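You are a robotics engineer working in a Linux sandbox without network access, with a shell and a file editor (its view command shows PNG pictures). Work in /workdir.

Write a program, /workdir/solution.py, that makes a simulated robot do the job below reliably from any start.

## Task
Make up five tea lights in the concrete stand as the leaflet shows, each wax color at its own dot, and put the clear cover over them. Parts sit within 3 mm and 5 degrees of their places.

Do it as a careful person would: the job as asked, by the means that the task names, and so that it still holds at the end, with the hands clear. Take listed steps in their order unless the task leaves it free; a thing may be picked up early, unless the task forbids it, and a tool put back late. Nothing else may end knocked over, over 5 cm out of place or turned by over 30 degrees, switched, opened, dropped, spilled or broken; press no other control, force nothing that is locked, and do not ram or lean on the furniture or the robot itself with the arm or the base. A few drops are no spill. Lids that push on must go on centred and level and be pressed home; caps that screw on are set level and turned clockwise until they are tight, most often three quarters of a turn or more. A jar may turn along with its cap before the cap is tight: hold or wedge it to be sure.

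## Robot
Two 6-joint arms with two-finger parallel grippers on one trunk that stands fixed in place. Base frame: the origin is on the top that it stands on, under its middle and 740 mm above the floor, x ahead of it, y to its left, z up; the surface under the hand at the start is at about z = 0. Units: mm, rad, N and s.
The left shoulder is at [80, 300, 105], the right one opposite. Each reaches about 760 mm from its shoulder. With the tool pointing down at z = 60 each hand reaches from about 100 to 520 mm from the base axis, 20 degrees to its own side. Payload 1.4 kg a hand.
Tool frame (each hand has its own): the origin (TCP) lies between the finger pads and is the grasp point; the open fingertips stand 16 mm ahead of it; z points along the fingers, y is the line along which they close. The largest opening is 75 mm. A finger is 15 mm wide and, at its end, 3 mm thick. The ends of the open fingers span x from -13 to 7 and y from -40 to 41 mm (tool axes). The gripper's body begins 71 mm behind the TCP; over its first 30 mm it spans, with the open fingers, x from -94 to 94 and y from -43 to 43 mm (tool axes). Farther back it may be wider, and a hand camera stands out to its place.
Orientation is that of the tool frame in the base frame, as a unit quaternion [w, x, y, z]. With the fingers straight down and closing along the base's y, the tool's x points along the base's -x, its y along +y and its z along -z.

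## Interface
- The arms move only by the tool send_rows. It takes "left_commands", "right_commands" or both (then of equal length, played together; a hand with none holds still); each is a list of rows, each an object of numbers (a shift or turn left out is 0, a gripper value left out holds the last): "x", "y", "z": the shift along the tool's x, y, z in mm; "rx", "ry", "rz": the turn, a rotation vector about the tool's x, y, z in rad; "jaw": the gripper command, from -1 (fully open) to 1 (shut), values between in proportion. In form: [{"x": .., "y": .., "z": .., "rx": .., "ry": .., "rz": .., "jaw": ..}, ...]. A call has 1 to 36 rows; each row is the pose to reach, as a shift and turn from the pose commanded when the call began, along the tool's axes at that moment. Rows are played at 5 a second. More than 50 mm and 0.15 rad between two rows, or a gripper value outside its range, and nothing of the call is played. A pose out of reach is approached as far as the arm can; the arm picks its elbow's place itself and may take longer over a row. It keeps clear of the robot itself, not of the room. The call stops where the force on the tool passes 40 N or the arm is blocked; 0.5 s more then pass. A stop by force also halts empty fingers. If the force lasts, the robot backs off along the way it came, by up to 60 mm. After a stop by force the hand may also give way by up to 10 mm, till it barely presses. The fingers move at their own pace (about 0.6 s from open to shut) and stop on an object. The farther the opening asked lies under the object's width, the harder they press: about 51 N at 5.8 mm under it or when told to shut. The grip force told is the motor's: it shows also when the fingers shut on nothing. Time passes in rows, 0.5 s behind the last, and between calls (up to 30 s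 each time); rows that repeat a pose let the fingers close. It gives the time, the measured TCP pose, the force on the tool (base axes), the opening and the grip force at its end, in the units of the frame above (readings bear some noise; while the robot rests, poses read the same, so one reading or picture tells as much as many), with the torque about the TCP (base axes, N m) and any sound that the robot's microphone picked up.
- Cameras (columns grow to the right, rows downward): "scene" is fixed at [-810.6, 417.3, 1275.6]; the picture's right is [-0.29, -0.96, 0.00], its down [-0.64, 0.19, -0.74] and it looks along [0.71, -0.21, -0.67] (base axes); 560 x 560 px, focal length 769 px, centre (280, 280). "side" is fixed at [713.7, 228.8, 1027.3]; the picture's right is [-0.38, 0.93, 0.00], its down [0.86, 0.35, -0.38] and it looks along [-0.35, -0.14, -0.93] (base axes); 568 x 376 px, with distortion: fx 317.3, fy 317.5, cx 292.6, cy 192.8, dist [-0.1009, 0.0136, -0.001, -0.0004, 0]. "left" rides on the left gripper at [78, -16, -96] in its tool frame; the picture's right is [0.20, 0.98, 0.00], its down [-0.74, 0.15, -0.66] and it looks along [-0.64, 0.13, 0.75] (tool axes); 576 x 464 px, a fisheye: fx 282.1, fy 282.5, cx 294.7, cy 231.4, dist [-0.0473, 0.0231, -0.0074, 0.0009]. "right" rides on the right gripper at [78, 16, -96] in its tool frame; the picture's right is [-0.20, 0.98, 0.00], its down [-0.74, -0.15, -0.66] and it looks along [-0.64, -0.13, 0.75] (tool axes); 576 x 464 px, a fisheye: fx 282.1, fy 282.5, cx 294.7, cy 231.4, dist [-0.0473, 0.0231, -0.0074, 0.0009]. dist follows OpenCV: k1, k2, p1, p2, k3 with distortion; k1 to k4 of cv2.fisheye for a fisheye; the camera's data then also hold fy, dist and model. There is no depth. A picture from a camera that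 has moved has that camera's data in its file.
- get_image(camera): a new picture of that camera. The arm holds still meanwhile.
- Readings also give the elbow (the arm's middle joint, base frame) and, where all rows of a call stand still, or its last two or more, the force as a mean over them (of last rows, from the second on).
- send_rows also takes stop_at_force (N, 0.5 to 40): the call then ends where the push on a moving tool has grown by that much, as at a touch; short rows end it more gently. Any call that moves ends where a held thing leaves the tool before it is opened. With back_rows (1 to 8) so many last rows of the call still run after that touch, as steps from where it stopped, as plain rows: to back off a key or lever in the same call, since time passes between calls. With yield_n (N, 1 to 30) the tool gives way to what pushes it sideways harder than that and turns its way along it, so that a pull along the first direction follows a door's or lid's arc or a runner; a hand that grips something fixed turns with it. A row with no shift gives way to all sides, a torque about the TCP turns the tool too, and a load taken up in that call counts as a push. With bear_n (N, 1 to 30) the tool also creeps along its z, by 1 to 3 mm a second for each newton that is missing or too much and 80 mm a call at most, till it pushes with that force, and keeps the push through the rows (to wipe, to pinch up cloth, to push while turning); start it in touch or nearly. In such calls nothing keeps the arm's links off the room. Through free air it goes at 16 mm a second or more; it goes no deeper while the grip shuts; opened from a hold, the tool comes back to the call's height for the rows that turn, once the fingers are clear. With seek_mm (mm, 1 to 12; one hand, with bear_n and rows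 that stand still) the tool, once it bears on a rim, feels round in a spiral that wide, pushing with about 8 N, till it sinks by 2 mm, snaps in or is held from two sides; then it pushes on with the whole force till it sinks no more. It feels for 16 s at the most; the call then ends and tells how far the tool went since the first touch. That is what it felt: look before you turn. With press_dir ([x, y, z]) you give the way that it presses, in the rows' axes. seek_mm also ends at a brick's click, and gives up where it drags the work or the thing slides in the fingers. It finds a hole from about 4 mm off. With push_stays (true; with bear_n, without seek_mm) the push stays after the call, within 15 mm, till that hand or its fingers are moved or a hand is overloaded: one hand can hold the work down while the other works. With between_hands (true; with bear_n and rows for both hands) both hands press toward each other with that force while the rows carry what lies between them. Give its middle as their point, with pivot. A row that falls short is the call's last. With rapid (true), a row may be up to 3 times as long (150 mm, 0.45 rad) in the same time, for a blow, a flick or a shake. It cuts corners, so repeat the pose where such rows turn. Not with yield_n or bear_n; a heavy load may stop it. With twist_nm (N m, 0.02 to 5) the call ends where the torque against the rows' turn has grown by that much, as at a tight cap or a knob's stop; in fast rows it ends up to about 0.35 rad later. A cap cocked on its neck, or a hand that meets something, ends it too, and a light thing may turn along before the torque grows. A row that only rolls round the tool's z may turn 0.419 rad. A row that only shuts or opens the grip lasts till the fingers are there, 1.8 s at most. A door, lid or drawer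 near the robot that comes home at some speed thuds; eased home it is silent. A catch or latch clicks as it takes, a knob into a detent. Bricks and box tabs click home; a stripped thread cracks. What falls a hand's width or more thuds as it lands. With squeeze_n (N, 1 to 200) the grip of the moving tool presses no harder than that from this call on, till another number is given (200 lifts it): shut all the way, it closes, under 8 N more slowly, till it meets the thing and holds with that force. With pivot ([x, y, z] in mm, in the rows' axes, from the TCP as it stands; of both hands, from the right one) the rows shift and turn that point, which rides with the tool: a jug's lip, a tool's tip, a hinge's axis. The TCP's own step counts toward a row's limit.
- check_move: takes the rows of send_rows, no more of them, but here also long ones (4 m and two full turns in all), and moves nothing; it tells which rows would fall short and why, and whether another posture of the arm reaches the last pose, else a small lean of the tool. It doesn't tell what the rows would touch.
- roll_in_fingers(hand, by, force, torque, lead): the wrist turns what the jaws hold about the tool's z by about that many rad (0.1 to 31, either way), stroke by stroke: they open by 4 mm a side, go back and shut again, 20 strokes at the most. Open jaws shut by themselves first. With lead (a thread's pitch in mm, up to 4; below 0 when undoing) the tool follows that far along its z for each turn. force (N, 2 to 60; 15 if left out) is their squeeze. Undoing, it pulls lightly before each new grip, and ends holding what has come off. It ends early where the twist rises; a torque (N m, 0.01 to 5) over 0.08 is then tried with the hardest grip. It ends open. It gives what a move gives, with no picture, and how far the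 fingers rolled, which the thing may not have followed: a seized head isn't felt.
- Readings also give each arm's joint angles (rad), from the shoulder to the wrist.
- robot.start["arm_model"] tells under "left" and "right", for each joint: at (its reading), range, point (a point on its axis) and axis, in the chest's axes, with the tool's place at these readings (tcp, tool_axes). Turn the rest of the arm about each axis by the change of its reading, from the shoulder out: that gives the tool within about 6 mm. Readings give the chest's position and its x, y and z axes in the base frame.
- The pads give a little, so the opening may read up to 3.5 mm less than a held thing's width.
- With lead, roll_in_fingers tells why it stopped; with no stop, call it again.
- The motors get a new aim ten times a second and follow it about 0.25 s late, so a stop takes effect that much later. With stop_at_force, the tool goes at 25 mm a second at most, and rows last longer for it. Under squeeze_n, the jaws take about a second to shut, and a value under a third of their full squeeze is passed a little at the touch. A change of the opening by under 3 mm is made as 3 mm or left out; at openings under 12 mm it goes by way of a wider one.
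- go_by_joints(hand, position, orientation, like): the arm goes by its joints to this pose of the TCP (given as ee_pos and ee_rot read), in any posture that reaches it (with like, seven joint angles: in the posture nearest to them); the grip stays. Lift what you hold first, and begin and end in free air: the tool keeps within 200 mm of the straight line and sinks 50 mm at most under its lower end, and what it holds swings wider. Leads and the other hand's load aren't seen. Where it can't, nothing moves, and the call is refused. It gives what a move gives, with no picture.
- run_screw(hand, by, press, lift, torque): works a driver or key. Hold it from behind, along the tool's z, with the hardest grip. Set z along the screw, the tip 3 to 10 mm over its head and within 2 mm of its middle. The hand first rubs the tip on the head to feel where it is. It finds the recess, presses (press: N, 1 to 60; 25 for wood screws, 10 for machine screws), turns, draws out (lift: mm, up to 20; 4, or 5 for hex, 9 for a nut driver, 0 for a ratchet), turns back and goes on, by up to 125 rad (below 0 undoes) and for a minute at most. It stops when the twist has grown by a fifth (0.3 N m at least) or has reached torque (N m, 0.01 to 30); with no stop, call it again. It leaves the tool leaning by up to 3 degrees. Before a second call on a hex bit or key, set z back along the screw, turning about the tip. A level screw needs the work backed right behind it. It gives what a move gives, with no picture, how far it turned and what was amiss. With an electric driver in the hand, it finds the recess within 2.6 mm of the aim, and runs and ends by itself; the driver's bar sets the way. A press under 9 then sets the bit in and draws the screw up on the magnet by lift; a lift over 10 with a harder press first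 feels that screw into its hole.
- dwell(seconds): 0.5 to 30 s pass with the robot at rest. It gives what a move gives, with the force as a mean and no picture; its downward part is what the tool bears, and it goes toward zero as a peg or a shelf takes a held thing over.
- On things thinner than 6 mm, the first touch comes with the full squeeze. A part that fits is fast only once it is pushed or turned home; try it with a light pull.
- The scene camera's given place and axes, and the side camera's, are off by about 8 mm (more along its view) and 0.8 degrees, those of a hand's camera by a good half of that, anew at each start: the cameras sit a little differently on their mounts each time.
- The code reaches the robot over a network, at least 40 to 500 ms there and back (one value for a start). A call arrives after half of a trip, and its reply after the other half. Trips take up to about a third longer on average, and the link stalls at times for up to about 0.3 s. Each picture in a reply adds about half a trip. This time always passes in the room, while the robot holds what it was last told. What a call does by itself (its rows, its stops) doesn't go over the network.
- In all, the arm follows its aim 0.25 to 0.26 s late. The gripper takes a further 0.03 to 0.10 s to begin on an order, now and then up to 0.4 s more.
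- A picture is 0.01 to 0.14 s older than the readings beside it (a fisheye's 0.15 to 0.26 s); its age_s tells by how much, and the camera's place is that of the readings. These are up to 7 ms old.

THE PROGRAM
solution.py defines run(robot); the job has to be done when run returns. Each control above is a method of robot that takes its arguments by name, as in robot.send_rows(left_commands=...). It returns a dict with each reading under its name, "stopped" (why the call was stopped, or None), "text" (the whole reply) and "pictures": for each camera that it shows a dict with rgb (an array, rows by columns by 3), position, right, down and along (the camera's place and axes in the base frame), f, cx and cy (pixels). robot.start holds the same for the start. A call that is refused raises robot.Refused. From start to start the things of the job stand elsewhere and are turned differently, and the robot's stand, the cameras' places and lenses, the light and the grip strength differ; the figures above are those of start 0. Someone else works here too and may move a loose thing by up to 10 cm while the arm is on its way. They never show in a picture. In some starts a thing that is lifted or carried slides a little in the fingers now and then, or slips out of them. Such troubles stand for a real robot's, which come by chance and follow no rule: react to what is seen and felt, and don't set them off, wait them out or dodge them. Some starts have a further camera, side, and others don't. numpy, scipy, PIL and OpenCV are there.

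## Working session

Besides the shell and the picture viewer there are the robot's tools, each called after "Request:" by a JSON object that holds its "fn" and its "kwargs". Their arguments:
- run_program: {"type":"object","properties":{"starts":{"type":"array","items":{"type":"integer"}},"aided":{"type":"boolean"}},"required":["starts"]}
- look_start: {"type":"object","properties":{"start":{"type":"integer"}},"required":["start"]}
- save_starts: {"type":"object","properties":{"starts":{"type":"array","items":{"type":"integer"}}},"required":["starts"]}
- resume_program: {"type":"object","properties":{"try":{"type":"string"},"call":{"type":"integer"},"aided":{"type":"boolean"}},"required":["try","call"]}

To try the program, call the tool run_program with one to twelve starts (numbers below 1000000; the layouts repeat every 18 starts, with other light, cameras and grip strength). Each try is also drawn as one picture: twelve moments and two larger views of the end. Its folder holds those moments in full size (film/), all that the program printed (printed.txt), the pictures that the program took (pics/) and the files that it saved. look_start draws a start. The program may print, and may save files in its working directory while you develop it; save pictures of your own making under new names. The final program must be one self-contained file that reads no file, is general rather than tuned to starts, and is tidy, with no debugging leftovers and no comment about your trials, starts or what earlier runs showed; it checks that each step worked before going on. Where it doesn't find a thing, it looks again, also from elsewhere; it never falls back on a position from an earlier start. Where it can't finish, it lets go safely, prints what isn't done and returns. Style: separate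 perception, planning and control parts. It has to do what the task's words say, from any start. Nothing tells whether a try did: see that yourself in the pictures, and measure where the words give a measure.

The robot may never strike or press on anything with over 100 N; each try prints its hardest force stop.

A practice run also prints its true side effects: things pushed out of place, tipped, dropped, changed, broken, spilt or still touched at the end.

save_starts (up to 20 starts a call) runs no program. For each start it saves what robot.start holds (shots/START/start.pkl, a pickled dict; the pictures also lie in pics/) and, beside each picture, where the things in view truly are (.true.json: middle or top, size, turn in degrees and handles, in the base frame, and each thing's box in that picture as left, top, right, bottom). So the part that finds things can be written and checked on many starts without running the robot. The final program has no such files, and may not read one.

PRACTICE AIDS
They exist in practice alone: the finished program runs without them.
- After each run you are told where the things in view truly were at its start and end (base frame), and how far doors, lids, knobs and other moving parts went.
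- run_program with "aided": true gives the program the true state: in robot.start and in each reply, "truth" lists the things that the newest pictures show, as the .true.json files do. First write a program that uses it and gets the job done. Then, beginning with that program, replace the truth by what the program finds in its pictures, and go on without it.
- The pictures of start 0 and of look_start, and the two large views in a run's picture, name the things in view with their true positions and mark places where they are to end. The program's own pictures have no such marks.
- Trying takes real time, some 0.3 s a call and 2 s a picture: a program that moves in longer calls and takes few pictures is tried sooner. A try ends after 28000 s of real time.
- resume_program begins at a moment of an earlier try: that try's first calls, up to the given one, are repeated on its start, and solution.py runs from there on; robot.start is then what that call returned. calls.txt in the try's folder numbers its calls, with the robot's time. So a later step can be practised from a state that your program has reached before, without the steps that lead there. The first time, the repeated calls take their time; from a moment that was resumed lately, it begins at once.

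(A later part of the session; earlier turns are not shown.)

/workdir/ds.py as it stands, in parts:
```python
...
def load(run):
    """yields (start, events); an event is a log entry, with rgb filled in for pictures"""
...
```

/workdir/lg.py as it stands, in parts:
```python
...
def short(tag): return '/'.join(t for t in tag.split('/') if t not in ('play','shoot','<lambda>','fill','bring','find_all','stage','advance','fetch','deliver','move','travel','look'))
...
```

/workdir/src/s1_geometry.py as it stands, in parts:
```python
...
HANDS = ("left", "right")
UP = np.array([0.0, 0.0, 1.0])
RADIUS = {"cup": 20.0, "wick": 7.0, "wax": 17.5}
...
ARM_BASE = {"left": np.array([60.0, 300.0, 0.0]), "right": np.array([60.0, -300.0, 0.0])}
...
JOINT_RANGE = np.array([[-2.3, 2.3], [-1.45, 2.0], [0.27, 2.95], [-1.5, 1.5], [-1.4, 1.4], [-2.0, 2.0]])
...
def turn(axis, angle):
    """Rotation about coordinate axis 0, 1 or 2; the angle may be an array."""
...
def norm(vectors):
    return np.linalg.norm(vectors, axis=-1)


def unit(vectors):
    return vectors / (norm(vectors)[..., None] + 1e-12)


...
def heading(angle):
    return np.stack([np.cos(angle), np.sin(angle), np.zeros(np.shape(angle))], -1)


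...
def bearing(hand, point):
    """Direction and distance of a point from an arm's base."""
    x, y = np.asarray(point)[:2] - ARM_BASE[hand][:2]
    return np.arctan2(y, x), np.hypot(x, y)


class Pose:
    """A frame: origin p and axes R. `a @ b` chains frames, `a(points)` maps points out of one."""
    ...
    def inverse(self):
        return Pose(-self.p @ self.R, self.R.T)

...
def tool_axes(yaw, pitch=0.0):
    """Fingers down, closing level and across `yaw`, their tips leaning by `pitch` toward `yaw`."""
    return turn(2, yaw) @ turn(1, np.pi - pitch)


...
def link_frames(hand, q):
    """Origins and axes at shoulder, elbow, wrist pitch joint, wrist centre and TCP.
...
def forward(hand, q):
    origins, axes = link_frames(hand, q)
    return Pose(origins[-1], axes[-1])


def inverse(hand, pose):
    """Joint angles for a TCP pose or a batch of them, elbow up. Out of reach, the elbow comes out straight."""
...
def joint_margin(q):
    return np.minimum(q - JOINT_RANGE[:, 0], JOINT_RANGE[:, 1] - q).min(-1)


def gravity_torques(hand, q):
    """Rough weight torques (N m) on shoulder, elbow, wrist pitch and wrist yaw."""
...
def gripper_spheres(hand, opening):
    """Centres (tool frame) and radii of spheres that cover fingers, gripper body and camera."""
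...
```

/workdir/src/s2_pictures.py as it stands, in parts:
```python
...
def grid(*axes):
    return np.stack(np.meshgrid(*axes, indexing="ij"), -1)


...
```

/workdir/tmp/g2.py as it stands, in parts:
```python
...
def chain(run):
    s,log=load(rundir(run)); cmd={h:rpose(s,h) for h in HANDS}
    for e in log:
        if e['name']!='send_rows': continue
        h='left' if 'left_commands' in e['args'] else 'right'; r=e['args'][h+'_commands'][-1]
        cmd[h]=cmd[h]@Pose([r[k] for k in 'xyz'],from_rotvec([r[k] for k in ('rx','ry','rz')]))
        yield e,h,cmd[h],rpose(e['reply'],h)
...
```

```bash
cd /workdir && cat src/s9_job.py; cat exp/dev.py; cat lg.py; cat build.py
```

```text
from s8_hand import *  # dev
# ======================================================================================
# The job
# ======================================================================================

PATIENCE = 10  # setbacks that each stage of the job may have


class Job:
    def __init__(self, robot):
        start = robot.start
        estimate = Estimate({hand: read_pose(start, hand) for hand in HANDS},
                            {hand: Camera(start["pictures"][hand]) for hand in HANDS})
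        self.scene = Scene(start, estimate)
        self.hands = {hand: Hand(robot, hand, self.scene) for hand in HANDS}
        self.tries = Counter()

    def hand(self, name):
        """A hand to work with, with the other one out of its way."""
        self.hands[other(name)].park()
        return self.hands[name]

    def survey(self, interest, count):
        """Looks over the cells of interest with the cameras of the hands."""
        shots = []
        for name, poses in viewpoints(self.scene, HANDS, interest * self.scene.table, count).items():
            for pose in poses:
                hand = self.hands[name]
                try:
                    self.hand(name).go(pose, None if hand.load else FULL_OPENING)
                except Setback:
                    continue
                shots.append(hand.shoot())
                if hand.load:
                    hand.load.hide(shots[-1].view)
        self.scene.survey(shots)

    def find(self, kinds):
        """Searches for what the map lacks of some kinds: where it was missed, then all over the table."""
        scene = self.scene
        for near, count in ((140.0, 4), (200.0, 6), (None, 22), (None, 12), (None, 12)):
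            lacking = [kind for kind in kinds if scene.lacking(kind) > 0]
            missed = [thing for thing in scene.things if thing.kind in lacking and thing.misses >= GONE]
            if lacking and near is None:
                self.survey(0.4**scene.looks, count)
            elif missed:
                self.survey(np.any([norm(CELLS - thing.place) < near for thing in missed], 0) * 1.0, count)

    def fetch(self, kind):
        """Picks up the next part of a kind. Returns the hand, and the spot where it has to change its hold."""
        scene = self.scene
        self.find(["stand", kind])
        choices = [(thing, pocket) for thing in scene.of_kind(kind) if scene.one("stand")
                   for pocket in ([None] if kind == "cover" else scene.pockets_for(thing))]
        if not choices:
            raise Setback(f"the next {kind} or its place isn't found")
        thing, pocket = min(choices, key=lambda choice: (self.tries[choice[0]] // 2, norm(choice[0].place - scene.one("stand").place)))
        self.tries[thing] += 1
        transfer = plan_cover(scene, thing) if kind == "cover" else plan_transfer(scene, thing, pocket)
        if transfer is None:
            raise Setback(f"a {kind} is out of reach")
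        hand = self.hand(transfer.hand)
        (hand.pick_cover if kind == "cover" else hand.pick)(thing, transfer.hold)
        return hand, transfer.spot

    def deliver(self, hand):
        """Puts a hand's load in its place. Returns False if the hand can't get it there."""
        scene = self.scene
        self.find(["stand"])
        for pocket in [] if not scene.one("stand") else [None] if hand.load.kind == "cover" else scene.pockets_for(scene.carried):
            yaw = plan_put(scene, hand.name, hand.held.inverse(), pocket)
            if yaw is not None:
                self.hand(hand.name)
                hand.put_cover(yaw) if pocket is None else hand.put_in(pocket, yaw)
                return True
        return False

    def set_down(self, hand, spot=None):
        self.hand(hand.name).put_down(plan_set_down(self.scene, hand.name, hand.held.inverse(), spot))

    def advance(self, kind):
        """Moves one part of a kind on: into its place, or to where it can be taken better."""
        hand, spot = next((hand for hand in self.hands.values() if hand.load), None), None
        if hand is None:
            hand, spot = self.fetch(kind)
        else:
            self.tries[hand.load] += 1
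        if spot is not None or self.tries[hand.load] > 1 or not self.deliver(hand):
            self.set_down(hand, spot)

    def done(self, kind):
        return self.scene.covered if kind == "cover" else min(self.scene.filled) > LAYERS.index(kind)

    def stage(self, kind):
        setbacks, upset = 0, False
        for _ in range(4 * PATIENCE):
            if self.done(kind) or setbacks > PATIENCE:
                break
            try:
                for hand in self.hands.values() if upset else ():
                    hand.recover()
                upset = False
                self.advance(kind)
            except Setback as setback:
                print(setback)
                setbacks, upset = setbacks + 1, True
        return self.done(kind)

    def run(self):
        self.find(list(HEIGHT))
        for kind in (*LAYERS, "cover"):
            if not self.stage(kind):
                print(f"Not done: the {kind} stage; parts per pocket: {self.scene.filled}")
                break
        for hand in self.hands.values():
            hand.recover()
            if hand.load:
                self.set_down(hand)
            hand.park()


def run(robot):
    Job(robot).run()
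import pickle, time, sys, traceback, os
class Recorder:
    """dev only: records replies (without pixels), the call stack and the program's beliefs"""
    def __init__(s, robot): s._r = robot; s.start = robot.start; s.Refused = robot.Refused; s.log = []; s.job = None
    def __getattr__(s, name):
        f = getattr(s._r, name)
        def call(**k):
            stack = []; fr = sys._getframe(1)
            while fr and fr.f_code.co_name != 'run': stack.append(fr.f_code.co_name); fr = fr.f_back
            if s.log and s.job: s.log[-1]['after'] = belief(s.job)
            t = time.time(); r = f(**k)
            slim = {n: v for n, v in r.items() if n not in ('pictures', 'text')}
            slim['pictures'] = {c: {n: v for n, v in p.items() if n != 'rgb'} for c, p in r.get('pictures', {}).items()}
            s.log.append(dict(name=name, args=k, reply=slim, tag='/'.join(stack[::-1]), t=t, dt=time.time() - t, cpu=time.process_time(), text=r.get('text', '') if r.get('stopped') else '')); return r
        return call
    def save(s): pickle.dump((s.start, s.log), open('rec.pkl', 'wb'))
def belief(job):
    sc = job.scene; e = sc.estimate; P = lambda T: (T.p, T.R)
    return dict(tool={h: P(e.tool(h)) for h in HANDS}, cam={h: P(e.camera(h).pose) for h in HANDS}, filled=list(sc.filled), leaflet=P(sc.leaflet),
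                things=[(t.kind, list(HUES)[t.votes.argmax()] if t.kind == 'wax' else None, np.r_[t.place[:2], t.pose.yaw], t.hits, t.misses) for t in sc.things],
                seated=[(t.kind, P(t.pose), e.mean[t.state].copy(), t.hits, t.misses) for t in sc.seated], doubt={h: job.hands[h].arm.doubt for h in HANDS},
                load=next(((h.load.kind, P(h.load.seen)) for h in job.hands.values() if h.load), None), opening={h: job.hands[h].arm.opening for h in HANDS})
_run, _init = run, Job.__init__
def run(robot):
    robot = Recorder(robot)
    def init(job, r): _init(job, r); robot.job = job
    Job.__init__ = init
    import builtins; globals()['print'] = lambda *a, **k: builtins.print(f'#{len(robot.log)}', *a, **k)
    t = time.time()
    try: _run(robot)
    except Exception: traceback.print_exc(limit=-4, file=sys.stdout)
    finally:
        if robot.log and robot.job: robot.log[-1]['after'] = belief(robot.job)
        robot.save(); import resource
        print(f'[{len(robot.log)} calls {time.time() - t:.0f}s cpu {time.process_time():.0f}s {resource.getrusage(0).ru_maxrss >> 10}MB {os.uname().nodename[:6]}]')
"""lg.py run [first last] : prints the log of a dev run ; lg.py run -p no... : pictures with beliefs"""
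from ds import *
from s9_job import *
def P(t): return Pose(*t)
def short(tag): return '/'.join(t for t in tag.split('/') if t not in ('play','shoot','<lambda>','fill','bring','find_all','stage','advance','fetch','deliver','move','travel','look'))
def near(T,kind,p,col=None):
    c=[t for t in T if kind_of(t['name'])==kind]
    return min(c,key=lambda t:norm(np.array(t['centre'][:2])-p[:2])) if c else None
def show(run,a=0,b=10**9,only=None):
    s,log=load(run)
    for e in log[max(a-1,0):b]:
        r=e['reply']; B=e.get('after')
        if only and only not in e['tag']: continue
        if e['name']=='send_rows':
            h='left' if 'left_commands' in e['args'] else 'right'; rows=e['args'][h+'_commands']; T=P(B['tool'][h])
            print(e['no'],h[0],short(e['tag']),len(rows),np.array([rows[-1][k] for k in 'xyz']).round(1),'tcp',T.p.round(1),f"p{np.degrees(np.arccos(-T.R[2,2])):.0f} op {r[h+'_opening']} g {r[h+'_gripper_force']}",'F',r[h+'_wrist_force'],r['stopped'] or '')
        else: print(e['no'],'   PIC' if e['name']=='get_image' else e['name'],short(e['tag']))
def prior(log,no):
    return next(e['after'] for e in log[no-2::-1] if 'after' in e)
def view_of(log,no,after=True):
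    e=log[no-1]; (h,p),=e['reply']['pictures'].items(); B=e['after'] if after else prior(log,no)
    v=View(rgb(p),Camera(p).at(P(B['cam'][h]))); v.hide_gripper(P(B['tool'][h]),B['opening'][h]); return h,v,B
def pic(log,no,sc=1.,box=None,marks=True):
    h,v,B=view_of(log,no); im=cv2.resize(v.raw[...,::-1],None,fx=sc,fy=sc,interpolation=cv2.INTER_CUBIC); eye=v.camera.pose.p
    items=[(k,on_table(*x),(0,0,255) if m else (0,255,0)) for k,c,x,hi,m in B['things']]
    items+=[(k,P(T),(0,0,255) if m else (255,255,0)) for k,T,x,hi,m in B.get('seated',[]) if k!='wick']
    if B['load']: items.append((B['load'][0],v.camera.pose@P(B['load'][1]),(0,255,255)))
    for k,T,col in items if marks else []:
        o=stand_outline(T.local(eye),B['filled']) if k=='stand' else lines(np.roll(rectangle(OUTLINE,42),1,0),rectangle(OUTLINE,42),0,4.) if k=='cover' else part_outline(k,T.local(eye))
        pts=T(o.points); pts=pts[v.camera.pose.local(pts)[:,2]>0]
        for q in v.camera.project(pts): cv2.circle(im,tuple(np.round((q+.5)*sc-.5).astype(int)),0 if sc<2 else 1,col,-1)
    if box: im=im[int(box[1]*sc):int(box[3]*sc),int(box[0]*sc):int(box[2]*sc)].copy()
    cv2.putText(im,f"{no} {short(log[no-1]['tag'])}",(3,14),0,.45,(0,255,255)); return im
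def sheet(ims,cols,out='/workdir/tmp/m.png'):
    ims=list(ims)
    while len(ims)%cols: ims.append(ims[0]*0)
    cv2.imwrite(out,np.vstack([np.hstack(ims[i:i+cols]) for i in range(0,len(ims),cols)]))
def rundir(x): return x if '/' in x else f'/workdir/runs/{int(x.split("_")[0]):03d}_start{x.split("_")[1]}'
if __name__=='__main__':
    a=sys.argv[1:]; run=rundir(a[0])
    if len(a)>1 and a[1] in('-p','-z','-Z'):
        s,log=load(run); z=a[1]; nos=[int(n) for n in a[2:]]
        sheet([pic(log,n,*{'-p':(1.,None),'-z':(1.6,(120,70,480,330)),'-Z':(3.,(210,130,390,290))}[z]) for n in nos],min(3,len(nos)))
    elif len(a)>1 and not a[1].isdigit(): show(run,only=a[1])
    else: show(run,*map(int,a[1:]))
def moves(run):
    """true moves of things between the pictures that show them"""
    s,log=load(run); known=[]
    for no,r in [(0,s)]+[(e['no'],e['reply']) for e in log]:
        for t in r.get('truth',[]):
            k=kind_of(t['name']); c=np.array(t['centre'])
            if not k: continue
            if not any(n==t['name'] and norm(c-p)<2.5 for n,p in known):
                known.append((t['name'],c))
                if c[2]<HEIGHT[k]/2+1.5 and no: yield no,t
"""build.py [extra files] : concatenates src modules (and experiment files) into solution.py"""
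import sys, glob, re
args = sys.argv[1:]
out = 'solution.py'
if args and args[0] == '-o': out = args[1]; args = args[2:]
if args and args[0] == '--only': files = args[1:]
else: files = sorted(glob.glob('src/s*.py')) + args
parts = []
for f in files:
    text = ''.join(l for l in open(f) if not l.rstrip().endswith('# dev'))
    parts.append(text.strip('\n') + '\n')
open(out, 'w').write('\n\n'.join(parts))
print(out, sum(p.count('\n') for p in parts), 'lines')
```

```bash
cd /workdir && mkdir -p bak/c7 && cp src/*.py bak/c7/ && python3 lg.py 14_11 312 345; cat tmp/t10.py | head -40
```

```text
312 r put_in/line_up/glide 13 [-0.2 -0.5  0.2] tcp [401.1 -76.1  51.3] p3 op 3.4 g 9.6 F [2.1, 1.1, 0.3] 
313    PIC put_in/line_up/sight
314 r put_in/line_up/glide 13 [-1.2 -0.1 10. ] tcp [400.5 -76.7  43.3] p3 op 3.4 g 9.1 F [1.2, 0.9, 0.8] 
315    PIC put_in/line_up/sight
316 r put_in/release/grip 2 [0. 0. 0.] tcp [400.6 -77.   43.4] p3 op 13.2 g 0.1 F [-0.5, -0.2, 0.9] 
317 r put_in/withdraw 3 [  2.3  -0.2 -26.9] tcp [401.2 -76.6  64.7] p3 op 13.2 g 0.1 F [-1.2, -0.3, -1.1] 
318    PIC put_in
319 r pick/approach/go 24 [-309.2  152.   -18.5] tcp [736.7 -55.2  63.5] p60 op 17.3 g 0.0 F [1.0, 0.5, -0.3] 
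320    PIC pick/approach/sight
321 r pick/approach/line_up/glide 13 [ 1.4 13.  19.9] tcp [746.4 -52.   39.4] p60 op 17.3 g 0.1 F [-0.9, -0.4, 0.1] 
322    PIC pick/approach/line_up/sight
323 r pick/approach/line_up/glide 13 [ 0.2  9.8 16.5] tcp [755.4 -48.4  22.8] p60 op 17.3 g 0.1 F [0.6, -0.5, 0.2] 
324    PIC pick/approach/line_up/sight
325 r pick/grasp/grip 6 [0. 0. 0.] tcp [755.8 -48.5  24.4] p60 op 0.0 g 24.8 F [-1.7, -2.0, 0.0] 
326 r recover/grip 2 [0. 0. 0.] tcp [755.  -48.7  23.3] p60 op 12.0 g 0.2 F [-2.3, -0.7, 1.0] 
327 r recover/withdraw 4 [  0.5 -18.6 -33.3] tcp [739.4 -55.3  51.7] p60 op 12.0 g 0.1 F [4.3, 2.4, 0.6] 
328 r pick/approach/go 2 [-1.2 -2.5 -3.6] tcp [735.7 -56.8  54.3] p60 op 17.0 g 0.0 F [4.7, 1.4, -0.8] 
329    PIC pick/approach/sight
330    PIC pick/approach/sight
331 r pick/approach/line_up/glide 13 [ 6.8  8.7 24.9] tcp [752.5 -52.6  33.3] p59 op 17.0 g 0.1 F [-11.5, -4.5, 0.7] 
332    PIC pick/approach/line_up/sight
333 r pick/approach/line_up/glide 13 [ 0.1 -5.5 -1.3] tcp [754.4 -52.8  37.9] p60 op 17.0 g 0.0 F [-12.2, -4.0, -0.2] 
334    PIC pick/approach/line_up/sight
335 r pick/approach/line_up/glide 13 [ 1.4  8.3 16.6] tcp [766.2 -47.9  34.6] p61 op 17.0 g 0.1 F [0.5, 0.2, -0.9] 
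336 r recover/grip 2 [0. 0. 0.] tcp [766.2 -47.9  34.4] p61 op 17.0 g 0.1 F [-0.2, 0.4, -0.3] 
337 r recover/withdraw 4 [  0.5 -23.9 -27. ] tcp [749.9 -55.9  42.1] p59 op 17.0 g 0.0 F [-6.5, -2.5, -2.9] 
338 r recover/grip 2 [0. 0. 0.] tcp [751.1 -55.4  46.3] p60 op 17.0 g 0.0 F [-6.3, -2.0, -1.4] 
339 r recover/withdraw 3 [ -1.2 -11.5 -13.7] tcp [749.2 -57.   76.9] p62 op 17.0 g 0.1 F [3.3, 1.5, -0.4] 
340 r pick/approach/go 35 [-382.7  108.4 -189.7] tcp [361.7 135.   61.3] p15 op 17.0 g 0.1 F [3.5, 2.5, 0.3] 
341    PIC pick/approach/sight
342    PIC pick/approach/sight
343 r recover/grip 2 [0. 0. 0.] tcp [361.8 134.9  61. ] p15 op 17.0 g 0.0 F [2.1, 2.9, -0.4] 
344 r recover/withdraw 2 [-3.9 -0.3 -4.8] tcp [361.6 133.4  66. ] p15 op 17.0 g 0.1 F [2.8, 3.2, 1.0] 
345 r park/go 22 [-233.3 -299.4 -164.8] tcp [ 261.5 -261.   170.5] p7 op 17.0 g 0.2 F [1.2, 1.7, 1.5] 
from t1 import *
import time,s5_scene
def replay(run,verbose=True):
    s,log=load(run); est=Estimate({h:rpose(s,h) for h in HANDS},{h:Camera(s['pictures'][h]) for h in HANDS}); sc=Scene(s,est); shots=[]
    for e in log:
        if e['name']=='send_rows':
            for h in HANDS: est.follow(h,rpose(e['reply'],h))
        for h,p in e['reply']['pictures'].items(): shots.append(sc.shot(h,rgb(p),75))
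    return s,log,est,sc,shots
def compare(sc,T):
    T=[t for t in T if kind_of(t['name'])]; A=[];B=[]; out=[]; pairs=[]
    for th in sc.things:
        c=[t for t in T if kind_of(t['name'])==th.kind]; t=min(c,key=lambda t:norm(th.place[:2]-t['centre'][:2])) if c else None
        if t is None or norm(th.place[:2]-t['centre'][:2])>25: out.append(f'FALSE {th.kind} {th.place[:2].round()} {th.hits:.0f}/{th.misses}')
        else: pairs.append((th,t)); T.remove(t)
    A=np.array([th.place[:2] for th,t in pairs]); B=np.array([t['centre'][:2] for th,t in pairs]); a,b=A-A.mean(0),B-B.mean(0)
    ang=np.arctan2((a[:,0]*b[:,1]-a[:,1]*b[:,0]).sum(),(a*b).sum()); E=a@turn(2,ang)[:2,:2].T-b
    out+=[f'MISSED {t["name"]} {t["centre"]}' for t in T]
    return ' '.join(f'{th.kind[:2]}{th.hits:.0f}/{th.misses}:{norm(e):.1f}'+(f'({np.degrees(wrap(th.pose.yaw+ang-np.radians(t["yaw"]),np.pi)):.1f})' if th.kind in('stand','cover') else '') for (th,t),e in zip(pairs,E))+f' | shift {(B-A).mean(0).round()} {np.degrees(ang):.1f} '+'; '.join(out)
if __name__=='__main__':
    for run in SURVEYS:
        s,log,est,sc,shots=replay(run); t=time.time(); sc.survey(shots)
        print(run[-8:],f'{time.time()-t:.0f}s',''.join(list(HUES)[k][:2] for k in sc.dots.argmax(1)),''.join(list(HUES)[t.votes.argmax()][:2] for t in sc.of_kind('wax')),compare(sc,truths(s,log)))
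```

```bash
cd /workdir && python3 lg.py 14_11 -z 320 322 324 329 332 334 && cat ds.py && (cd tmp && PYTHONPATH=..:../src python3 t10.py 2>&1 | cut -c1-330)
```

```text
"""dev: dataset loader for recorded runs"""
import sys, pickle, glob, json, os
sys.path.insert(0, '/workdir/src')
import numpy as np, cv2
np.set_printoptions(precision=2, suppress=True, linewidth=190)
from scipy.spatial.transform import Rotation
from s1_geometry import *
def rpose(r, h):
    q = r[h + '_ee_rot']; return Pose(r[h + '_ee_pos'], Rotation.from_quat([*q[1:], q[0]]).as_matrix())
def load(run):
    """yields (start, events); an event is a log entry, with rgb filled in for pictures"""
    start, log = pickle.load(open(f'{run}/rec.pkl', 'rb'))
    files = sorted((f for f in glob.glob(f'{run}/pics/*.png') if int(os.path.basename(f).split('_')[0]) > 0), key=lambda f: int(os.path.basename(f).split('_')[0]))
    shots = [(c, p) for e in log for c, p in e['reply'].get('pictures', {}).items()]
    files = files[len(files) - len(shots):] if len(files) > len(shots) else files
    for i, e in enumerate(log): e['no'] = i + 1
    for (c, p), f in zip(shots, files):
        assert f.endswith(c + '.png'), (c, f); p['file'] = f
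    return start, log
def rgb(p):
    if 'rgb' not in p: p['rgb'] = cv2.imread(p['file'])[..., ::-1].copy()
    return p
def kind_of(name):
    if 'tea light' not in name and 'wax blank' not in name and 'cover' not in name: return None
    for k in ('stand', 'cover', 'cup', 'wick', 'wax'):
        if k in name: return k
def truths(start, log):
    out = {}
    for r in [start] + [e['reply'] for e in log]:
        for t in r.get('truth', []): out[(t['name'], tuple(t['centre']))] = t
    return list(out.values())
SURVEYS = sorted(glob.glob('/workdir/runs/010_start*'))
Traceback (most recent call last):
  File "/workdir/tmp/t10.py", line 1, in <module>
    from t1 import *
  File "/workdir/tmp/t1.py", line 2, in <module>
    from ds import *
  File "/workdir/ds.py", line 4, in <module>
    import numpy as np, cv2
ModuleNotFoundError: No module named 'cv2'
```

View /workdir/tmp/m.png

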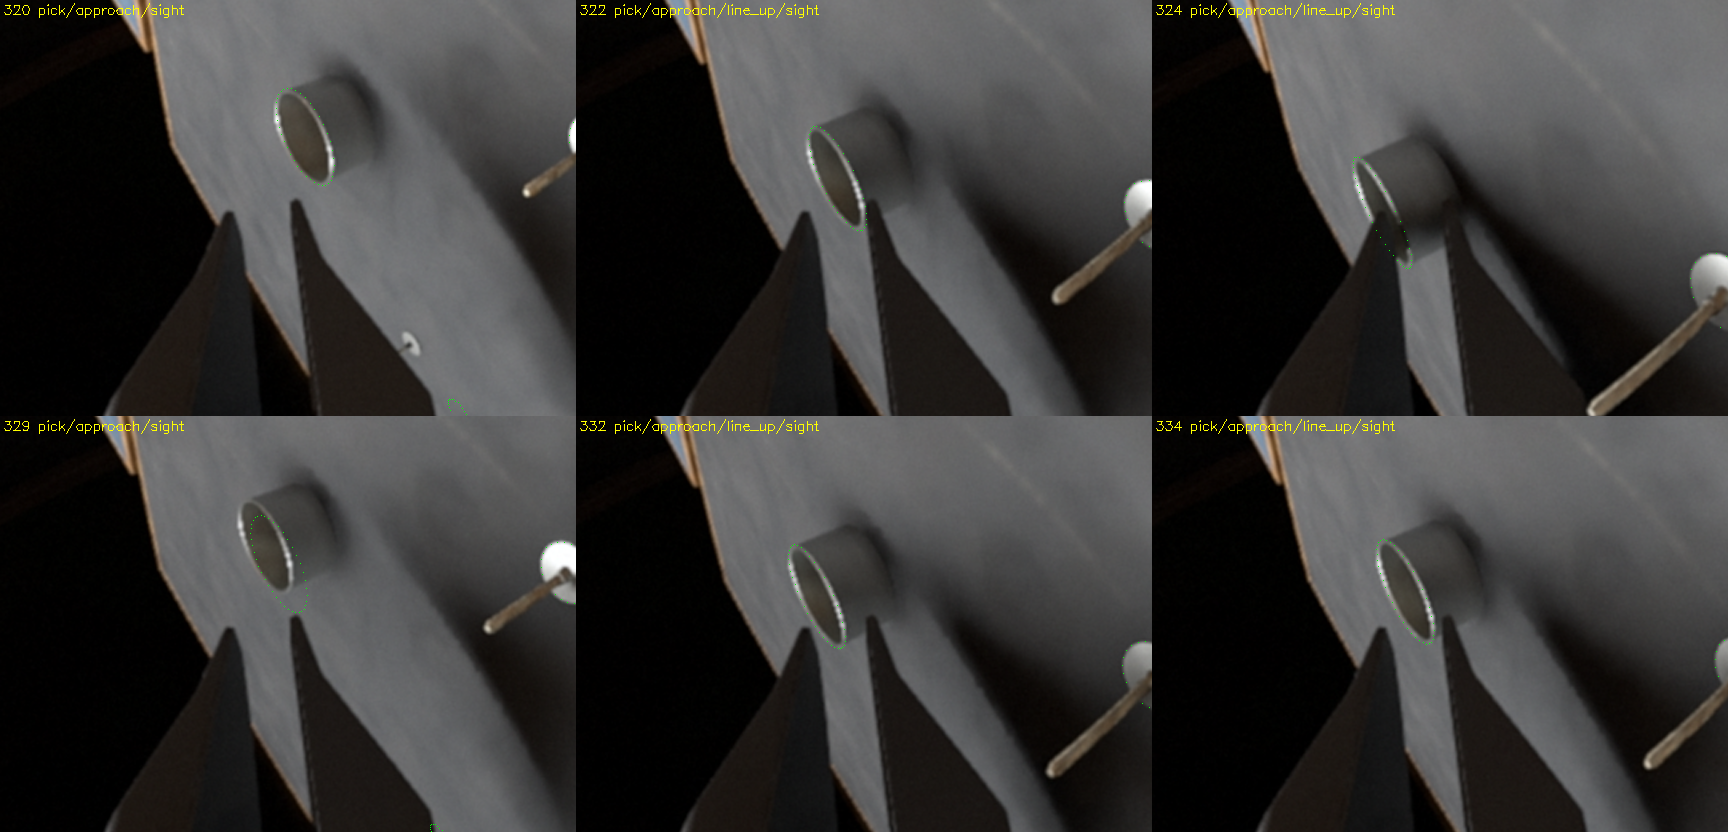

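```bash
cd /workdir && cat > tmp/fr1.py <<'EOF'
import sys; sys.path.insert(0,'/workdir')
from ds import *
from s9_job import *
s,log=load('/workdir/runs/014_start11')
print([j['range'] for j in s['arm_model']['right']['joints']] if 'joints' in s['arm_model']['right'] else s['arm_model']['right'])
L=pickle.load(open('/workdir/layouts.pkl','rb'))
print(type(L), list(L.items())[0] if isinstance(L,dict) else L[0])
EOF
python3 tmp/fr1.py | cut -c1-900; (python3 tmp/t10.py 2>&1 || true) | tail -5 | cut -c1-330; echo $PYTHONPATH
```

```text
{'at': [0.20857, 0.45815, 0.0, 1.29067, 1.43239, 1.56731, 0.20752], 'range': [[-2.58309, 3.01942], [-1.53589, 2.05949], [0.0, 0.0], [0.03491, 3.05433], [-1.53589, 1.53589], [0.03491, 3.10669], [-2.05949, 2.05949]], 'point': [[60.0, -300.0, -40.9], [79.6, -295.8, 0.0], [79.6, -295.8, 0.0], [193.8, -271.6, 236.8], [440.1, -219.5, 252.5], [475.9, -212.0, 177.0], [435.8, -220.3, 143.3]], 'axis': [[0.0, 0.0, 1.0], [-0.2071, 0.9783, 0.0], [0.0, 0.0, 0.0], [-0.2071, 0.9783, 0.0], [-0.2071, 0.9783, 0.0], [-0.9776, -0.2069, 0.0397], [-0.0395, -0.0048, -0.9992]], 'slides': [False, False, False, False, False, False, False], 'tcp': [386.7, -221.0, 14.1], 'tool_axes': [[-0.9992, -0.0009, 0.0395], [-0.0011, 1.0, -0.0047], [-0.0395, -0.0048, -0.9992]]}
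<class 'dict'> (0, {'things': [('stand', 'concrete', 416.0, -29.0, -176.0), ('cup', 'tea', 484.0, 194.0, 19.0), ('cup', 'tea', 533.0, 105.0, 51.0), ('cup', 'tea', 781.0, -65.0, 97.0), ('cup', 'tea', 633.0, 84.0, 179.0), ('cup', 'tea', 679.0, -112.0, 9.0), ('wick', 'tea', 657.0, -168.0, 82.0), ('wick', 'tea', 561.0, 50.0, -109.0), ('wick', 'tea', 446.0, -216.0, 177.0), ('wick', 'tea', 297.0, 192.0, -134.0), ('wick', 'tea', 252.0, 81.0, 179.0), ('wax', 'pink', 393.0, 169.0, 161.0), ('wax', 'yellow', 18.0, -115.0, -44.0), ('wax', 'green', 349.0, 57.0, -177.0), ('wax', 'blue', 437.0, 92.0, 167.0), ('wax', 'purple', 183.0, 36.0, 155.0), ('cover', 'clear', 339.0, -129.0, -178.0), (None, 'leaflet', 335.0, -360.0, -178.0)], 'leaflet': (np.float64(338.0), np.float64(-374.0), np.float64(-3.0931853071795867))})
_start17 10s publgryepi blpigrpuye st14/0:0.5(-0.3) wa9/0:0.3 wa4/0:0.3 wa7/0:0.5 wa6/0:0.3 wa11/0:0.2 cu4/0:0.7 wi4/0:0.5 wi5/0:0.3 cu3/0:0.5 wi3/0:0.8 cu3/0:1.1 cu2/0:1.1 cu1/0:1.4 wi1/0:0.2 co3/0:0.5(-0.4) | shift [ 6. -2.] -0.3 MISSED tea light wick [13.0, 153.0, 16.0]
_start22 12s publgryepi blgrpuyepi st17/0:0.2(0.1) wa10/0:0.2 wa12/0:0.4 wa11/0:0.5 wa9/0:0.8 wa9/0:0.3 cu6/0:0.9 wi6/0:1.0 cu7/0:0.5 wi5/0:0.1 wi5/0:0.8 wi6/0:0.6 cu3/0:0.8 cu3/0:0.1 wi3/0:0.5 cu1/0:0.6 co3/0:1.1(0.1) | shift [ 8. -2.] -0.1 
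0_start3 14s publgryepi grblpipuye st16/0:0.3(0.3) wa12/0:0.2 wa8/0:0.5 wa14/0:0.4 wa8/0:0.7 wa12/0:0.6 cu2/0:0.2 cu4/0:0.5 cu7/0:0.3 wi7/0:0.1 wi4/0:0.5 wi8/0:0.5 wi6/0:0.8 wi9/0:0.3 cu3/0:0.8 cu2/0:0.4 co2/0:0.6(0.3) | shift [-4.  1.] 0.1 
_start31 15s publgryepi yeblpupigr st18/0:0.2(-0.0) wa12/0:0.4 wa5/0:0.6 wa13/0:0.8 wa12/0:0.5 wa8/0:0.1 cu2/0:0.5 cu7/0:0.4 cu7/0:0.6 wi6/0:0.3 wi4/0:0.5 wi6/0:0.2 cu8/0:0.1 wi5/0:0.2 wi7/0:0.4 cu5/0:0.7 co6/0:0.8(0.3) | shift [ 9. -7.] -0.6 
0_start5 11s piyegrblpu piyeblpugr st20/0:0.3(-0.4) wa9/0:0.5 wa8/0:0.7 wa7/0:0.4 wa8/0:0.3 wa6/0:0.5 cu5/0:0.6 cu6/0:0.8 cu6/0:0.1 wi8/0:0.4 wi2/0:0.5 wi6/0:0.1 wi6/0:0.5 wi3/0:0.4 cu4/0:0.6 cu3/0:0.2 co4/0:0.6(-0.1) | shift [ 5. -2.] -0.8 
```

```bash
cd /workdir && cat > tmp/fr1.py <<'EOF'
from ds import *
from s9_job import *
L=pickle.load(open('/workdir/layouts.pkl','rb'))
for k,v in L.items():
    rs=sorted([(round(min(bearing(h,t[2:4])[1] for h in HANDS)),t[0]) for t in v['things'] if t[0] in RADIUS],reverse=True)
    print(k,[r for r in rs if r[0]>630], [r for r in rs if r[0]<170], end=' | ')
print()
hand='right'
cs,rad=gripper_spheres(hand,16.)
for r in (680,700,720,740,750,760,770,780):
    c=ARM_BASE[hand]+r*heading(0.)
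    pitch,yaw,roll=grid(np.radians(np.arange(20,70,1.)),np.radians(np.arange(-40,41,4.)),np.radians(np.arange(-140,141,5.))).reshape(-1,3).T
    A=tool_axes(yaw,pitch)@turn(2,roll)
    n=A[:,:,1]; n=n*np.sign(n[:,2:]+1e-9)   # pad normal, up
    hd=unit(n*[1,1,0])  # horizontal dir of normal (points into the cup)
    rim=c-19.3*hd+22*UP
    # rim lies 10 mm behind the tip on the mid plane
    tcp=rim-(A@np.array([-2,0,6.]))
    T=Pose(tcp,A); q=inverse(hand,T)
    P=cs@A.transpose(0,2,1)+tcp[:,None]
    low=(P[...,2]-rad).min(1)
    lim=np.array(JOINT_RANGE); 
    ok=(joint_margin(q)>0)&(q[:,2]>0.5)&(low>1)&(norm(forward(hand,q).p-tcp)<.1)
    w=np.degrees(np.arcsin(np.abs(n[:,2])))
    if ok.any():
        i=np.flatnonzero(ok)[w[ok].argmin()]
        print(r,'wedge',w[i].round(),'pitch,yaw,roll',np.degrees([pitch[i],yaw[i],roll[i]]).round(),'q',q[i].round(2),'low',low[i].round(1),'dir',np.degrees(np.arctan2(hd[i,1],hd[i,0])).round())
        j=np.flatnonzero(ok)[pitch[ok].argmin()]
        print('     min pitch',w[j].round(),np.degrees([pitch[j],yaw[j],roll[j]]).round())
EOF
python3 tmp/fr1.py
```

```text
0 [(758, 'cup'), (647, 'cup')] [] | 1 [(716, 'cup')] [] | 2 [] [(166, 'wax')] | 3 [] [(137, 'cup'), (118, 'wick')] | 4 [(697, 'cup')] [] | 5 [] [(164, 'wick')] | 6 [(723, 'cup'), (640, 'cup')] [] | 7 [(696, 'cup')] [(158, 'wax')] | 8 [(692, 'cup')] [(167, 'wax')] | 9 [] [] | 10 [] [(129, 'wick')] | 11 [(759, 'cup'), (728, 'cup'), (663, 'wick'), (663, 'wick')] [] | 12 [] [(147, 'wax'), (128, 'wick'), (87, 'wax')] | 13 [] [(169, 'cup'), (101, 'wax')] | 14 [(645, 'wick')] [] | 15 [(646, 'cup')] [(163, 'wax')] | 16 [] [(135, 'wick')] | 17 [(643, 'cup')] [(154, 'wick'), (145, 'wax')] | 
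680 wedge 0.0 pitch,yaw,roll [ 50. -16.   0.] q [0.02 1.2  0.55 0.54 0.23 0.19] low 7.2 dir 74.0
     min pitch 29.0 [  32.    0. -115.]
700 wedge 12.0 pitch,yaw,roll [ 53. -16.  15.] q [0.01 1.24 0.51 0.48 0.23 0.44] low 5.6 dir 65.0
     min pitch 37.0 [ 38. -16. 100.]
720 wedge 25.0 pitch,yaw,roll [ 57. -20.  30.] q [0.01 1.25 0.55 0.37 0.3  0.73] low 6.6 dir 53.0
     min pitch 41.0 [ 43. -12. 105.]
740 wedge 34.0 pitch,yaw,roll [ 61. -20.  40.] q [0.01 1.31 0.51 0.29 0.31 0.88] low 7.2 dir 48.0
     min pitch 47.0 [ 49. -12. 105.]
750 wedge 39.0 pitch,yaw,roll [ 64. -20.  45.] q [0.01 1.32 0.54 0.19 0.32 0.95] low 6.3 dir 46.0
     min pitch 48.0 [ 52.  -8. 110.]
760 wedge 45.0 pitch,yaw,roll [ 67. -20.  50.] q [0.01 1.35 0.54 0.11 0.33 1.02] low 6.0 dir 45.0
     min pitch 53.0 [ 56. -12. 105.]
770 wedge 54.0 pitch,yaw,roll [ 69. -20.  60.] q [0.01 1.37 0.54 0.05 0.33 1.18] low 7.1 dir 38.0
     min pitch 61.0 [ 61. -16.  95.]
780 wedge 64.0 pitch,yaw,roll [ 69. -16.  75.] q [-0.    1.41  0.51  0.03  0.26  1.41] low 7.4 dir 21.0
     min pitch 66.0 [ 66. -16.  90.]
```

```bash
cd /workdir && cat tmp/g2.py; python3 tmp/g2.py 14_11 319 340 | cut -c1-220
```

```text
import sys; sys.path.insert(0,'/workdir')
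from lg import *
def chain(run):
    s,log=load(rundir(run)); cmd={h:rpose(s,h) for h in HANDS}
    for e in log:
        if e['name']!='send_rows': continue
        h='left' if 'left_commands' in e['args'] else 'right'; r=e['args'][h+'_commands'][-1]
        cmd[h]=cmd[h]@Pose([r[k] for k in 'xyz'],from_rotvec([r[k] for k in ('rx','ry','rz')]))
        yield e,h,cmd[h],rpose(e['reply'],h)
if __name__=='__main__':
    t0=0
    for e,h,c,r in chain(sys.argv[1]):
        if int(sys.argv[2])<=e['no']<=int(sys.argv[3]):
            print(e['no'],h[0],short(e['tag'])[-14:],len(e['args'][h+'_commands']),f"dt {e['reply']['clock']-t0:.1f}",'q',inverse(h,r)[1:4].round(2),'dq mrad',(1000*(inverse(h,r)-inverse(h,c))).round(),'dp',(r.p-c.p).round(1), e['reply'][h+'_wrist_force'])
        t0=e['reply']['clock']
319 r ck/approach/go 24 dt 7.2 q [1.1  0.88 0.13] dq mrad [ 2. -5.  0. -4.  5.  6.] dp [0.4 0.6 4.1] [1.0, 0.5, -0.3]
321 r /line_up/glide 13 dt 3.3 q [1.2  0.77 0.15] dq mrad [-0. -2.  0.  0.  1.  3.] dp [ 0.1 -0.5  0.9] [-0.9, -0.4, 0.1]
323 r /line_up/glide 13 dt 3.4 q [1.3  0.65 0.18] dq mrad [-1.  1. -4. -1. -1.  2.] dp [ 0.9 -0.5  1.3] [0.6, -0.5, 0.2]
325 r ick/grasp/grip 6 dt 2.8 q [1.3  0.65 0.18] dq mrad [-2. -1. -3. -4.  1. -0.] dp [ 1.4 -0.9  2.7] [-1.7, -2.0, 0.0]
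326 r recover/grip 2 dt 1.2 q [1.3  0.65 0.18] dq mrad [-1. -2. -2.  2.  1.  0.] dp [ 0.5 -1.   1.6] [-2.3, -0.7, 1.0]
327 r cover/withdraw 4 dt 1.4 q [1.14 0.85 0.15] dq mrad [  3.  16. -23.  11.   5.   4.] dp [ 0.9  1.8 -3. ] [4.3, 2.4, 0.6]
328 r ck/approach/go 2 dt 2.3 q [1.11 0.89 0.13] dq mrad [ 2.  7. -3.  2.  5.  3.] dp [-0.4  0.2 -4.4] [4.7, 1.4, -0.8]
331 r /line_up/glide 13 dt 3.8 q [1.26 0.67 0.21] dq mrad [ 3.  2.  6.  2.  0. -1.] dp [-2.   1.3 -5. ] [-11.5, -4.5, 0.7]
333 r /line_up/glide 13 dt 3.4 q [1.26 0.66 0.2 ] dq mrad [  3.  -2.  23. -15.  -1.   2.] dp [-2.1  1.4 -6.2] [-12.2, -4.0, -0.2]
335 r /line_up/glide 13 dt 3.4 q [1.39 0.42 0.29] dq mrad [ -2. -10.   7. -11.  -5.   2.] dp [1.4 0.1 6.6] [0.5, 0.2, -0.9]
336 r recover/grip 2 dt 1.0 q [1.39 0.42 0.29] dq mrad [ -2. -10.   7. -12.  -5.   2.] dp [1.4 0.1 6.4] [-0.2, 0.4, -0.3]
337 r cover/withdraw 4 dt 1.4 q [1.22 0.72 0.2 ] dq mrad [  2.  -2.  54. -16.   3.   2.] dp [ -5.8  -1.5 -20.4] [-6.5, -2.5, -2.9]
338 r recover/grip 2 dt 1.0 q [1.22 0.71 0.19] dq mrad [  2.  -3.  48. -19.   4.   2.] dp [ -4.6  -0.8 -16.1] [-6.3, -2.0, -1.4]
339 r cover/withdraw 3 dt 1.2 q [1.15 0.75 0.19] dq mrad [ 1.  3. -2.  4.  5.  4.] dp [-0.4 -0.2 -2.3] [3.3, 1.5, -0.4]
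340 r ck/approach/go 35 dt 7.9 q [1.   0.66 1.43] dq mrad [ -4.   0.  15. -15.   0.  -7.] dp [ 2.1 -1.  -4.1] [3.5, 2.5, 0.3]
```

```bash
cd /workdir && cat > tmp/g3.py <<'EOF'
from g2 import *
def torques(h,r,rep):
    q=inverse(h,r); o,ax=link_frames(h,q); F=np.array(rep[h+'_wrist_force']); M=np.array(rep[h+'_moment'])
    y=ax[0][:,1]; axes=[UP,y,y,y,ax[2][:,0],ax[4][:,2]]; org=[ARM_BASE[h],o[0],o[1],o[2],o[3],o[3]]
    return np.array([a@(M+np.cross((r.p-p)/1000,F)) for a,p in zip(axes,org)])
if __name__=='__main__':
    t0=0
    for e,h,c,r in chain(sys.argv[1]):
        if int(sys.argv[2])<=e['no']<=int(sys.argv[3]):
            print(e['no'],h[0],short(e['tag'])[-10:],f"t {e['reply']['clock']:.1f}",'dq',(1000*(inverse(h,r)-inverse(h,c))).round()[:4],'tau',torques(h,r,e['reply']).round(2)[:4],'grav',gravity_torques(h,inverse(h,r)).round(1)[:3],'q',np.array(e['reply'][h+'_joint angles'])[[1,3,4]]-inverse(h,r)[1:4])
EOF
python3 tmp/g3.py 14_11 308 345
```

```text
308 r put_in/go t 611.7 dq [ 3. -1. -0.  2.] tau [-0.17 -0.16 -0.51 -0.41] grav [10.2  4.8 -0.1] q [-0.  0. -0.]
310 r e_up/glide t 615.1 dq [-0. -2.  0.  2.] tau [-0.08  0.36  0.73  0.53] grav [10.2  4.8 -0.1] q [0. 0. 0.]
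312 r e_up/glide t 618.6 dq [-1. -1.  3. -3.] tau [-0.12 -0.25 -0.68 -0.56] grav [10.2  4.8 -0.1] q [ 0.  0. -0.]
314 r e_up/glide t 622.0 dq [ 1. -2. -4.  6.] tau [ 0.02 -0.37 -0.53 -0.29] grav [10.2  4.8 -0.1] q [-0.  0. -0.]
316 r lease/grip t 623.4 dq [ 1. -2. -4.  6.] tau [ 0.01 -0.29 -0.03  0.18] grav [10.2  4.8 -0.1] q [-0.  0. -0.]
317 r n/withdraw t 624.7 dq [-1.  5.  8. -9.] tau [0.15 0.45 0.51 0.22] grav [10.2  4.8 -0.1] q [-0.  0. -0.]
319 r pproach/go t 631.9 dq [ 2. -5.  0. -4.] tau [-0.    0.18 -0.02 -0.05] grav [13.7  6.2  1.3] q [-0.  0. -0.]
321 r e_up/glide t 635.2 dq [-0. -2.  0.  0.] tau [-0.02  0.01  0.13  0.11] grav [14.   6.2  1.3] q [ 0.  0. -0.]
323 r e_up/glide t 638.6 dq [-1.  1. -4. -1.] tau [-0.52 -0.17 -0.15 -0.08] grav [14.3  6.2  1.3] q [ 0. -0.  0.]
325 r grasp/grip t 641.4 dq [-2. -1. -3. -4.] tau [-0.93  0.19  0.36  0.28] grav [14.3  6.2  1.3] q [-0.  0. -0.]
326 r cover/grip t 642.6 dq [-1. -2. -2.  2.] tau [ 0.14 -0.52 -0.09  0.08] grav [14.3  6.2  1.3] q [-0.  0. -0.]
327 r r/withdraw t 644.0 dq [  3.  16. -23.  11.] tau [ 0.53 -0.71 -1.11 -0.75] grav [13.8  6.1  1.3] q [ 0. -0.  0.]
328 r pproach/go t 646.3 dq [ 2.  7. -3.  2.] tau [-0.24  0.29 -0.47 -0.44] grav [13.7  6.1  1.3] q [ 0. -0.  0.]
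331 r e_up/glide t 650.1 dq [3. 2. 6. 2.] tau [-0.12  0.35  1.53  1.33] grav [14.2  6.2  1.3] q [-0.  0. -0.]
333 r e_up/glide t 653.5 dq [  3.  -2.  23. -15.] tau [0.39 1.02 2.01 1.59] grav [14.2  6.2  1.3] q [-0.  0.  0.]
335 r e_up/glide t 656.9 dq [ -2. -10.   7. -11.] tau [-0.02  0.59  0.33  0.11] grav [14.5  6.2  1.3] q [ 0. -0. -0.]
336 r cover/grip t 657.9 dq [ -2. -10.   7. -12.] tau [ 0.35  0.14  0.07 -0.01] grav [14.5  6.2  1.3] q [ 0. -0. -0.]
337 r r/withdraw t 659.3 dq [  2.  -2.  54. -16.] tau [-0.1   2.47  2.38  1.43] grav [14.1  6.2  1.3] q [-0.  0. -0.]
338 r cover/grip t 660.3 dq [  2.  -3.  48. -19.] tau [0.19 1.35 1.61 1.06] grav [14.1  6.2  1.3] q [-0.  0. -0.]
339 r r/withdraw t 661.5 dq [ 1.  3. -2.  4.] tau [ 0.17  0.14 -0.34 -0.36] grav [13.9  6.2  1.3] q [-0.  0. -0.]
340 r pproach/go t 669.4 dq [ -4.   0.  15. -15.] tau [-0.75 -0.34 -0.87 -0.95] grav [12.1  5.   0.1] q [ 0.   -0.01  0.  ]
343 r cover/grip t 670.9 dq [ -4.   2.  13. -14.] tau [-0.06  0.   -0.59 -0.82] grav [12.1  5.   0.1] q [ 0. -0.  0.]
344 r r/withdraw t 671.9 dq [  2.  -4.  19. -18.] tau [-0.31 -0.64 -1.04 -0.96] grav [12.   5.   0.1] q [ 0. -0.  0.]
345 r park/go t 676.9 dq [ -2.  15. -18.  -3.] tau [ 0.26 -0.18 -0.64 -0.34] grav [3.4 5.  0.1] q [-0.  0. -0.]
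```

```bash
cd /workdir && cat > tmp/g4.py <<'EOF'
from g3 import *
rows=[]
for run in ('14_0','14_11','14_3','14_12'):
    prev={}
    for e,h,c,r in chain(run):
        if e['reply']['stopped']: print('stop',run,e['no'])
        q=inverse(h,c); g='glide' in e['tag']
        rows.append((bearing(h,c.p)[1],g,*(1000*(inverse(h,r)-q))[1:4],*(r.p-c.p),q[2],np.degrees(np.arccos(-c.R[2,2]))))
        if abs(rows[-1][3])>28: print(run,e['no'],short(e['tag'])[-22:],np.round(rows[-1],1),'dq cmd',(q-prev.get(h,q))[1:4].round(2))
        prev[h]=q
R=np.array(rows)
for g in (1,0):
  for a,b in ((0,300),(300,450),(450,550),(550,620),(620,680),(680,800)):
    s=R[(R[:,1]==g)&(R[:,0]>a)&(R[:,0]<=b)]
    if len(s): print(g,a,b,len(s),'mean',s[:,[2,3,4,7]].mean(0).round(1),'sd',s[:,[2,3,4,7]].std(0).round(1),'maxz',np.abs(s[:,7]).max().round(1))
EOF
python3 tmp/g4.py
```

```text
14_0 22 find/survey/go [432.7   0.   26.3 -28.8   7.4   4.2   3.   -3.1   1.1  16.2] dq cmd [-0.38  0.46  0.37]
14_0 110 pick/take_up/withdraw [610.6   0.  -30.4  55.7 -25.1  -2.4   1.3   0.7   0.5  39.8] dq cmd [ 0.05 -0.32  0.26]
14_0 135 find/survey/go [603.1   0.  -31.9  69.5 -41.3   0.4  -1.1  -1.3   0.4  39.4] dq cmd [ 0.21 -0.45  0.24]
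14_0 151 pick/take_up/withdraw [643.6   0.   28.9 -50.5  27.2   0.1   0.1  -2.7   0.4  45.2] dq cmd [ 0.06 -0.33  0.25]
14_0 212 find/survey/go [602.8   0.  -31.7  50.3 -15.1  -5.4  -2.3   1.    0.8  39.7] dq cmd [ 0.99 -0.95 -0.65]
14_0 219 find/survey/go [607.9   0.  -20.4  30.  -17.   -2.6   0.2   2.5   0.9  45. ] dq cmd [ 0.96 -0.87 -0.71]
14_0 311 find/survey/go [607.1   0.   11.2 -28.6  10.7   1.6   1.2   2.9   0.7  45. ] dq cmd [ 0.87 -1.2  -0.53]
14_0 365 find/survey/go [603.4   0.    7.2  36.6  -6.6  -3.7  -3.2 -17.4   0.8  40. ] dq cmd [-0.  0. -0.]
14_0 366 find/survey/go [607.    0.  -58.7  98.2 -48.7  -2.1   0.1   5.6   0.2  42. ] dq cmd [ 0.25 -0.6   0.3 ]
14_0 393 find/survey/go [441.    0.   28.  -42.9  16.1   4.3   4.5  -0.4   1.   19.4] dq cmd [-0.16  0.18  0.19]
14_0 754 find/survey/go [607.4   0.  -17.4  35.9 -23.   -1.2  -0.3  -0.3   0.7  44.7] dq cmd [ 0.97 -1.34 -0.61]
14_0 926 find/survey/go [607.1   0.  -19.7  32.2 -10.3  -2.4  -4.5  -0.1   1.   44.7] dq cmd [ 0.03 -0.05 -0.01]
14_11 80 find/survey/go [627.1   0.   19.1 -55.9  28.9   2.8   0.1   6.3   0.7  44.5] dq cmd [-0.02  0.04 -0.02]
14_11 138 pick/approach/go [436.7   0.  -16.9  31.  -21.5  -1.3  -1.1  -0.2   0.9   1.6] dq cmd [ 0.31 -0.23  0.23]
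14_11 227 pick/take_up/withdraw [591.7   0.  -33.9  47.1 -25.3  -0.1   0.2   6.1   0.3  34.4] dq cmd [ 0.11 -0.44  0.32]
14_11 337 recover/withdraw [734.6   0.   -1.6  53.6 -15.7  -5.8  -1.5 -20.4   0.7  60.5] dq cmd [-0.18  0.25 -0.09]
14_11 338 recover/grip [734.6   0.   -3.1  47.8 -18.6  -4.6  -0.8 -16.1   0.7  60.5] dq cmd [0. 0. 0.]
14_3 105 pick/approach/go [451.3   0.  -18.8  28.6 -13.6  -2.9  -1.    0.8   1.1   3.3] dq cmd [ 0.52 -0.76  0.17]
14_3 126 pick/approach/go [384.7   0.  -16.8  30.2 -20.2  -0.9  -1.8  -1.1   1.2   5.2] dq cmd [ 0.5  -0.72  0.19]
14_12 26 find/survey/go [604.5   0.   19.9 -41.4  23.6   2.4  -1.4   0.6   0.6  42.2] dq cmd [ 0.34 -0.41 -0.4 ]
1 0 300 95 mean [ 0.5  1.2 -0.2 -0.4] sd [2.2 2.5 2.8 0.6] maxz 1.8
1 300 450 105 mean [ 0.6  0.7 -0.1 -0.3] sd [2.4 4.1 3.5 0.8] maxz 2.8
1 450 550 29 mean [ 1.  -0.6  0.6 -0.3] sd [4.4 8.5 6.  1.6] maxz 3.0
1 550 620 12 mean [ 0.6 -0.3  0.9 -0.3] sd [3.5 8.6 5.7 2. ] maxz 4.4
1 620 680 6 mean [ 1.9  1.6 -2.1 -1.5] sd [3.6 4.8 5.8 1.5] maxz 3.5
1 680 800 11 mean [ 0.5  1.8 -3.3 -0.5] sd [ 6.2 10.8  6.8  3.6] maxz 6.6
0 0 300 488 mean [ 2.5 -0.8 -1.5 -0.4] sd [5.  6.1 4.2 1.2] maxz 3.8
0 300 450 273 mean [ 0.7  0.9 -0.1 -0.4] sd [7.4 9.2 5.8 1.9] maxz 5.8
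0 450 550 93 mean [ 1.9 -1.2  1.1 -0.6] sd [ 8.1 12.   8.1  3. ] maxz 10.0
0 550 620 63 mean [-4.2  7.6 -1.8 -0.2] sd [14.2 23.6 13.   4.5] maxz 17.4
0 620 680 11 mean [  6.3 -10.    6.3  -1. ] sd [15.5 25.6 16.9  5.7] maxz 16.9
0 680 800 14 mean [-0.7  5.5 -0.6 -2. ] sd [ 8.3 20.8  9.2  7.4] maxz 20.4
```

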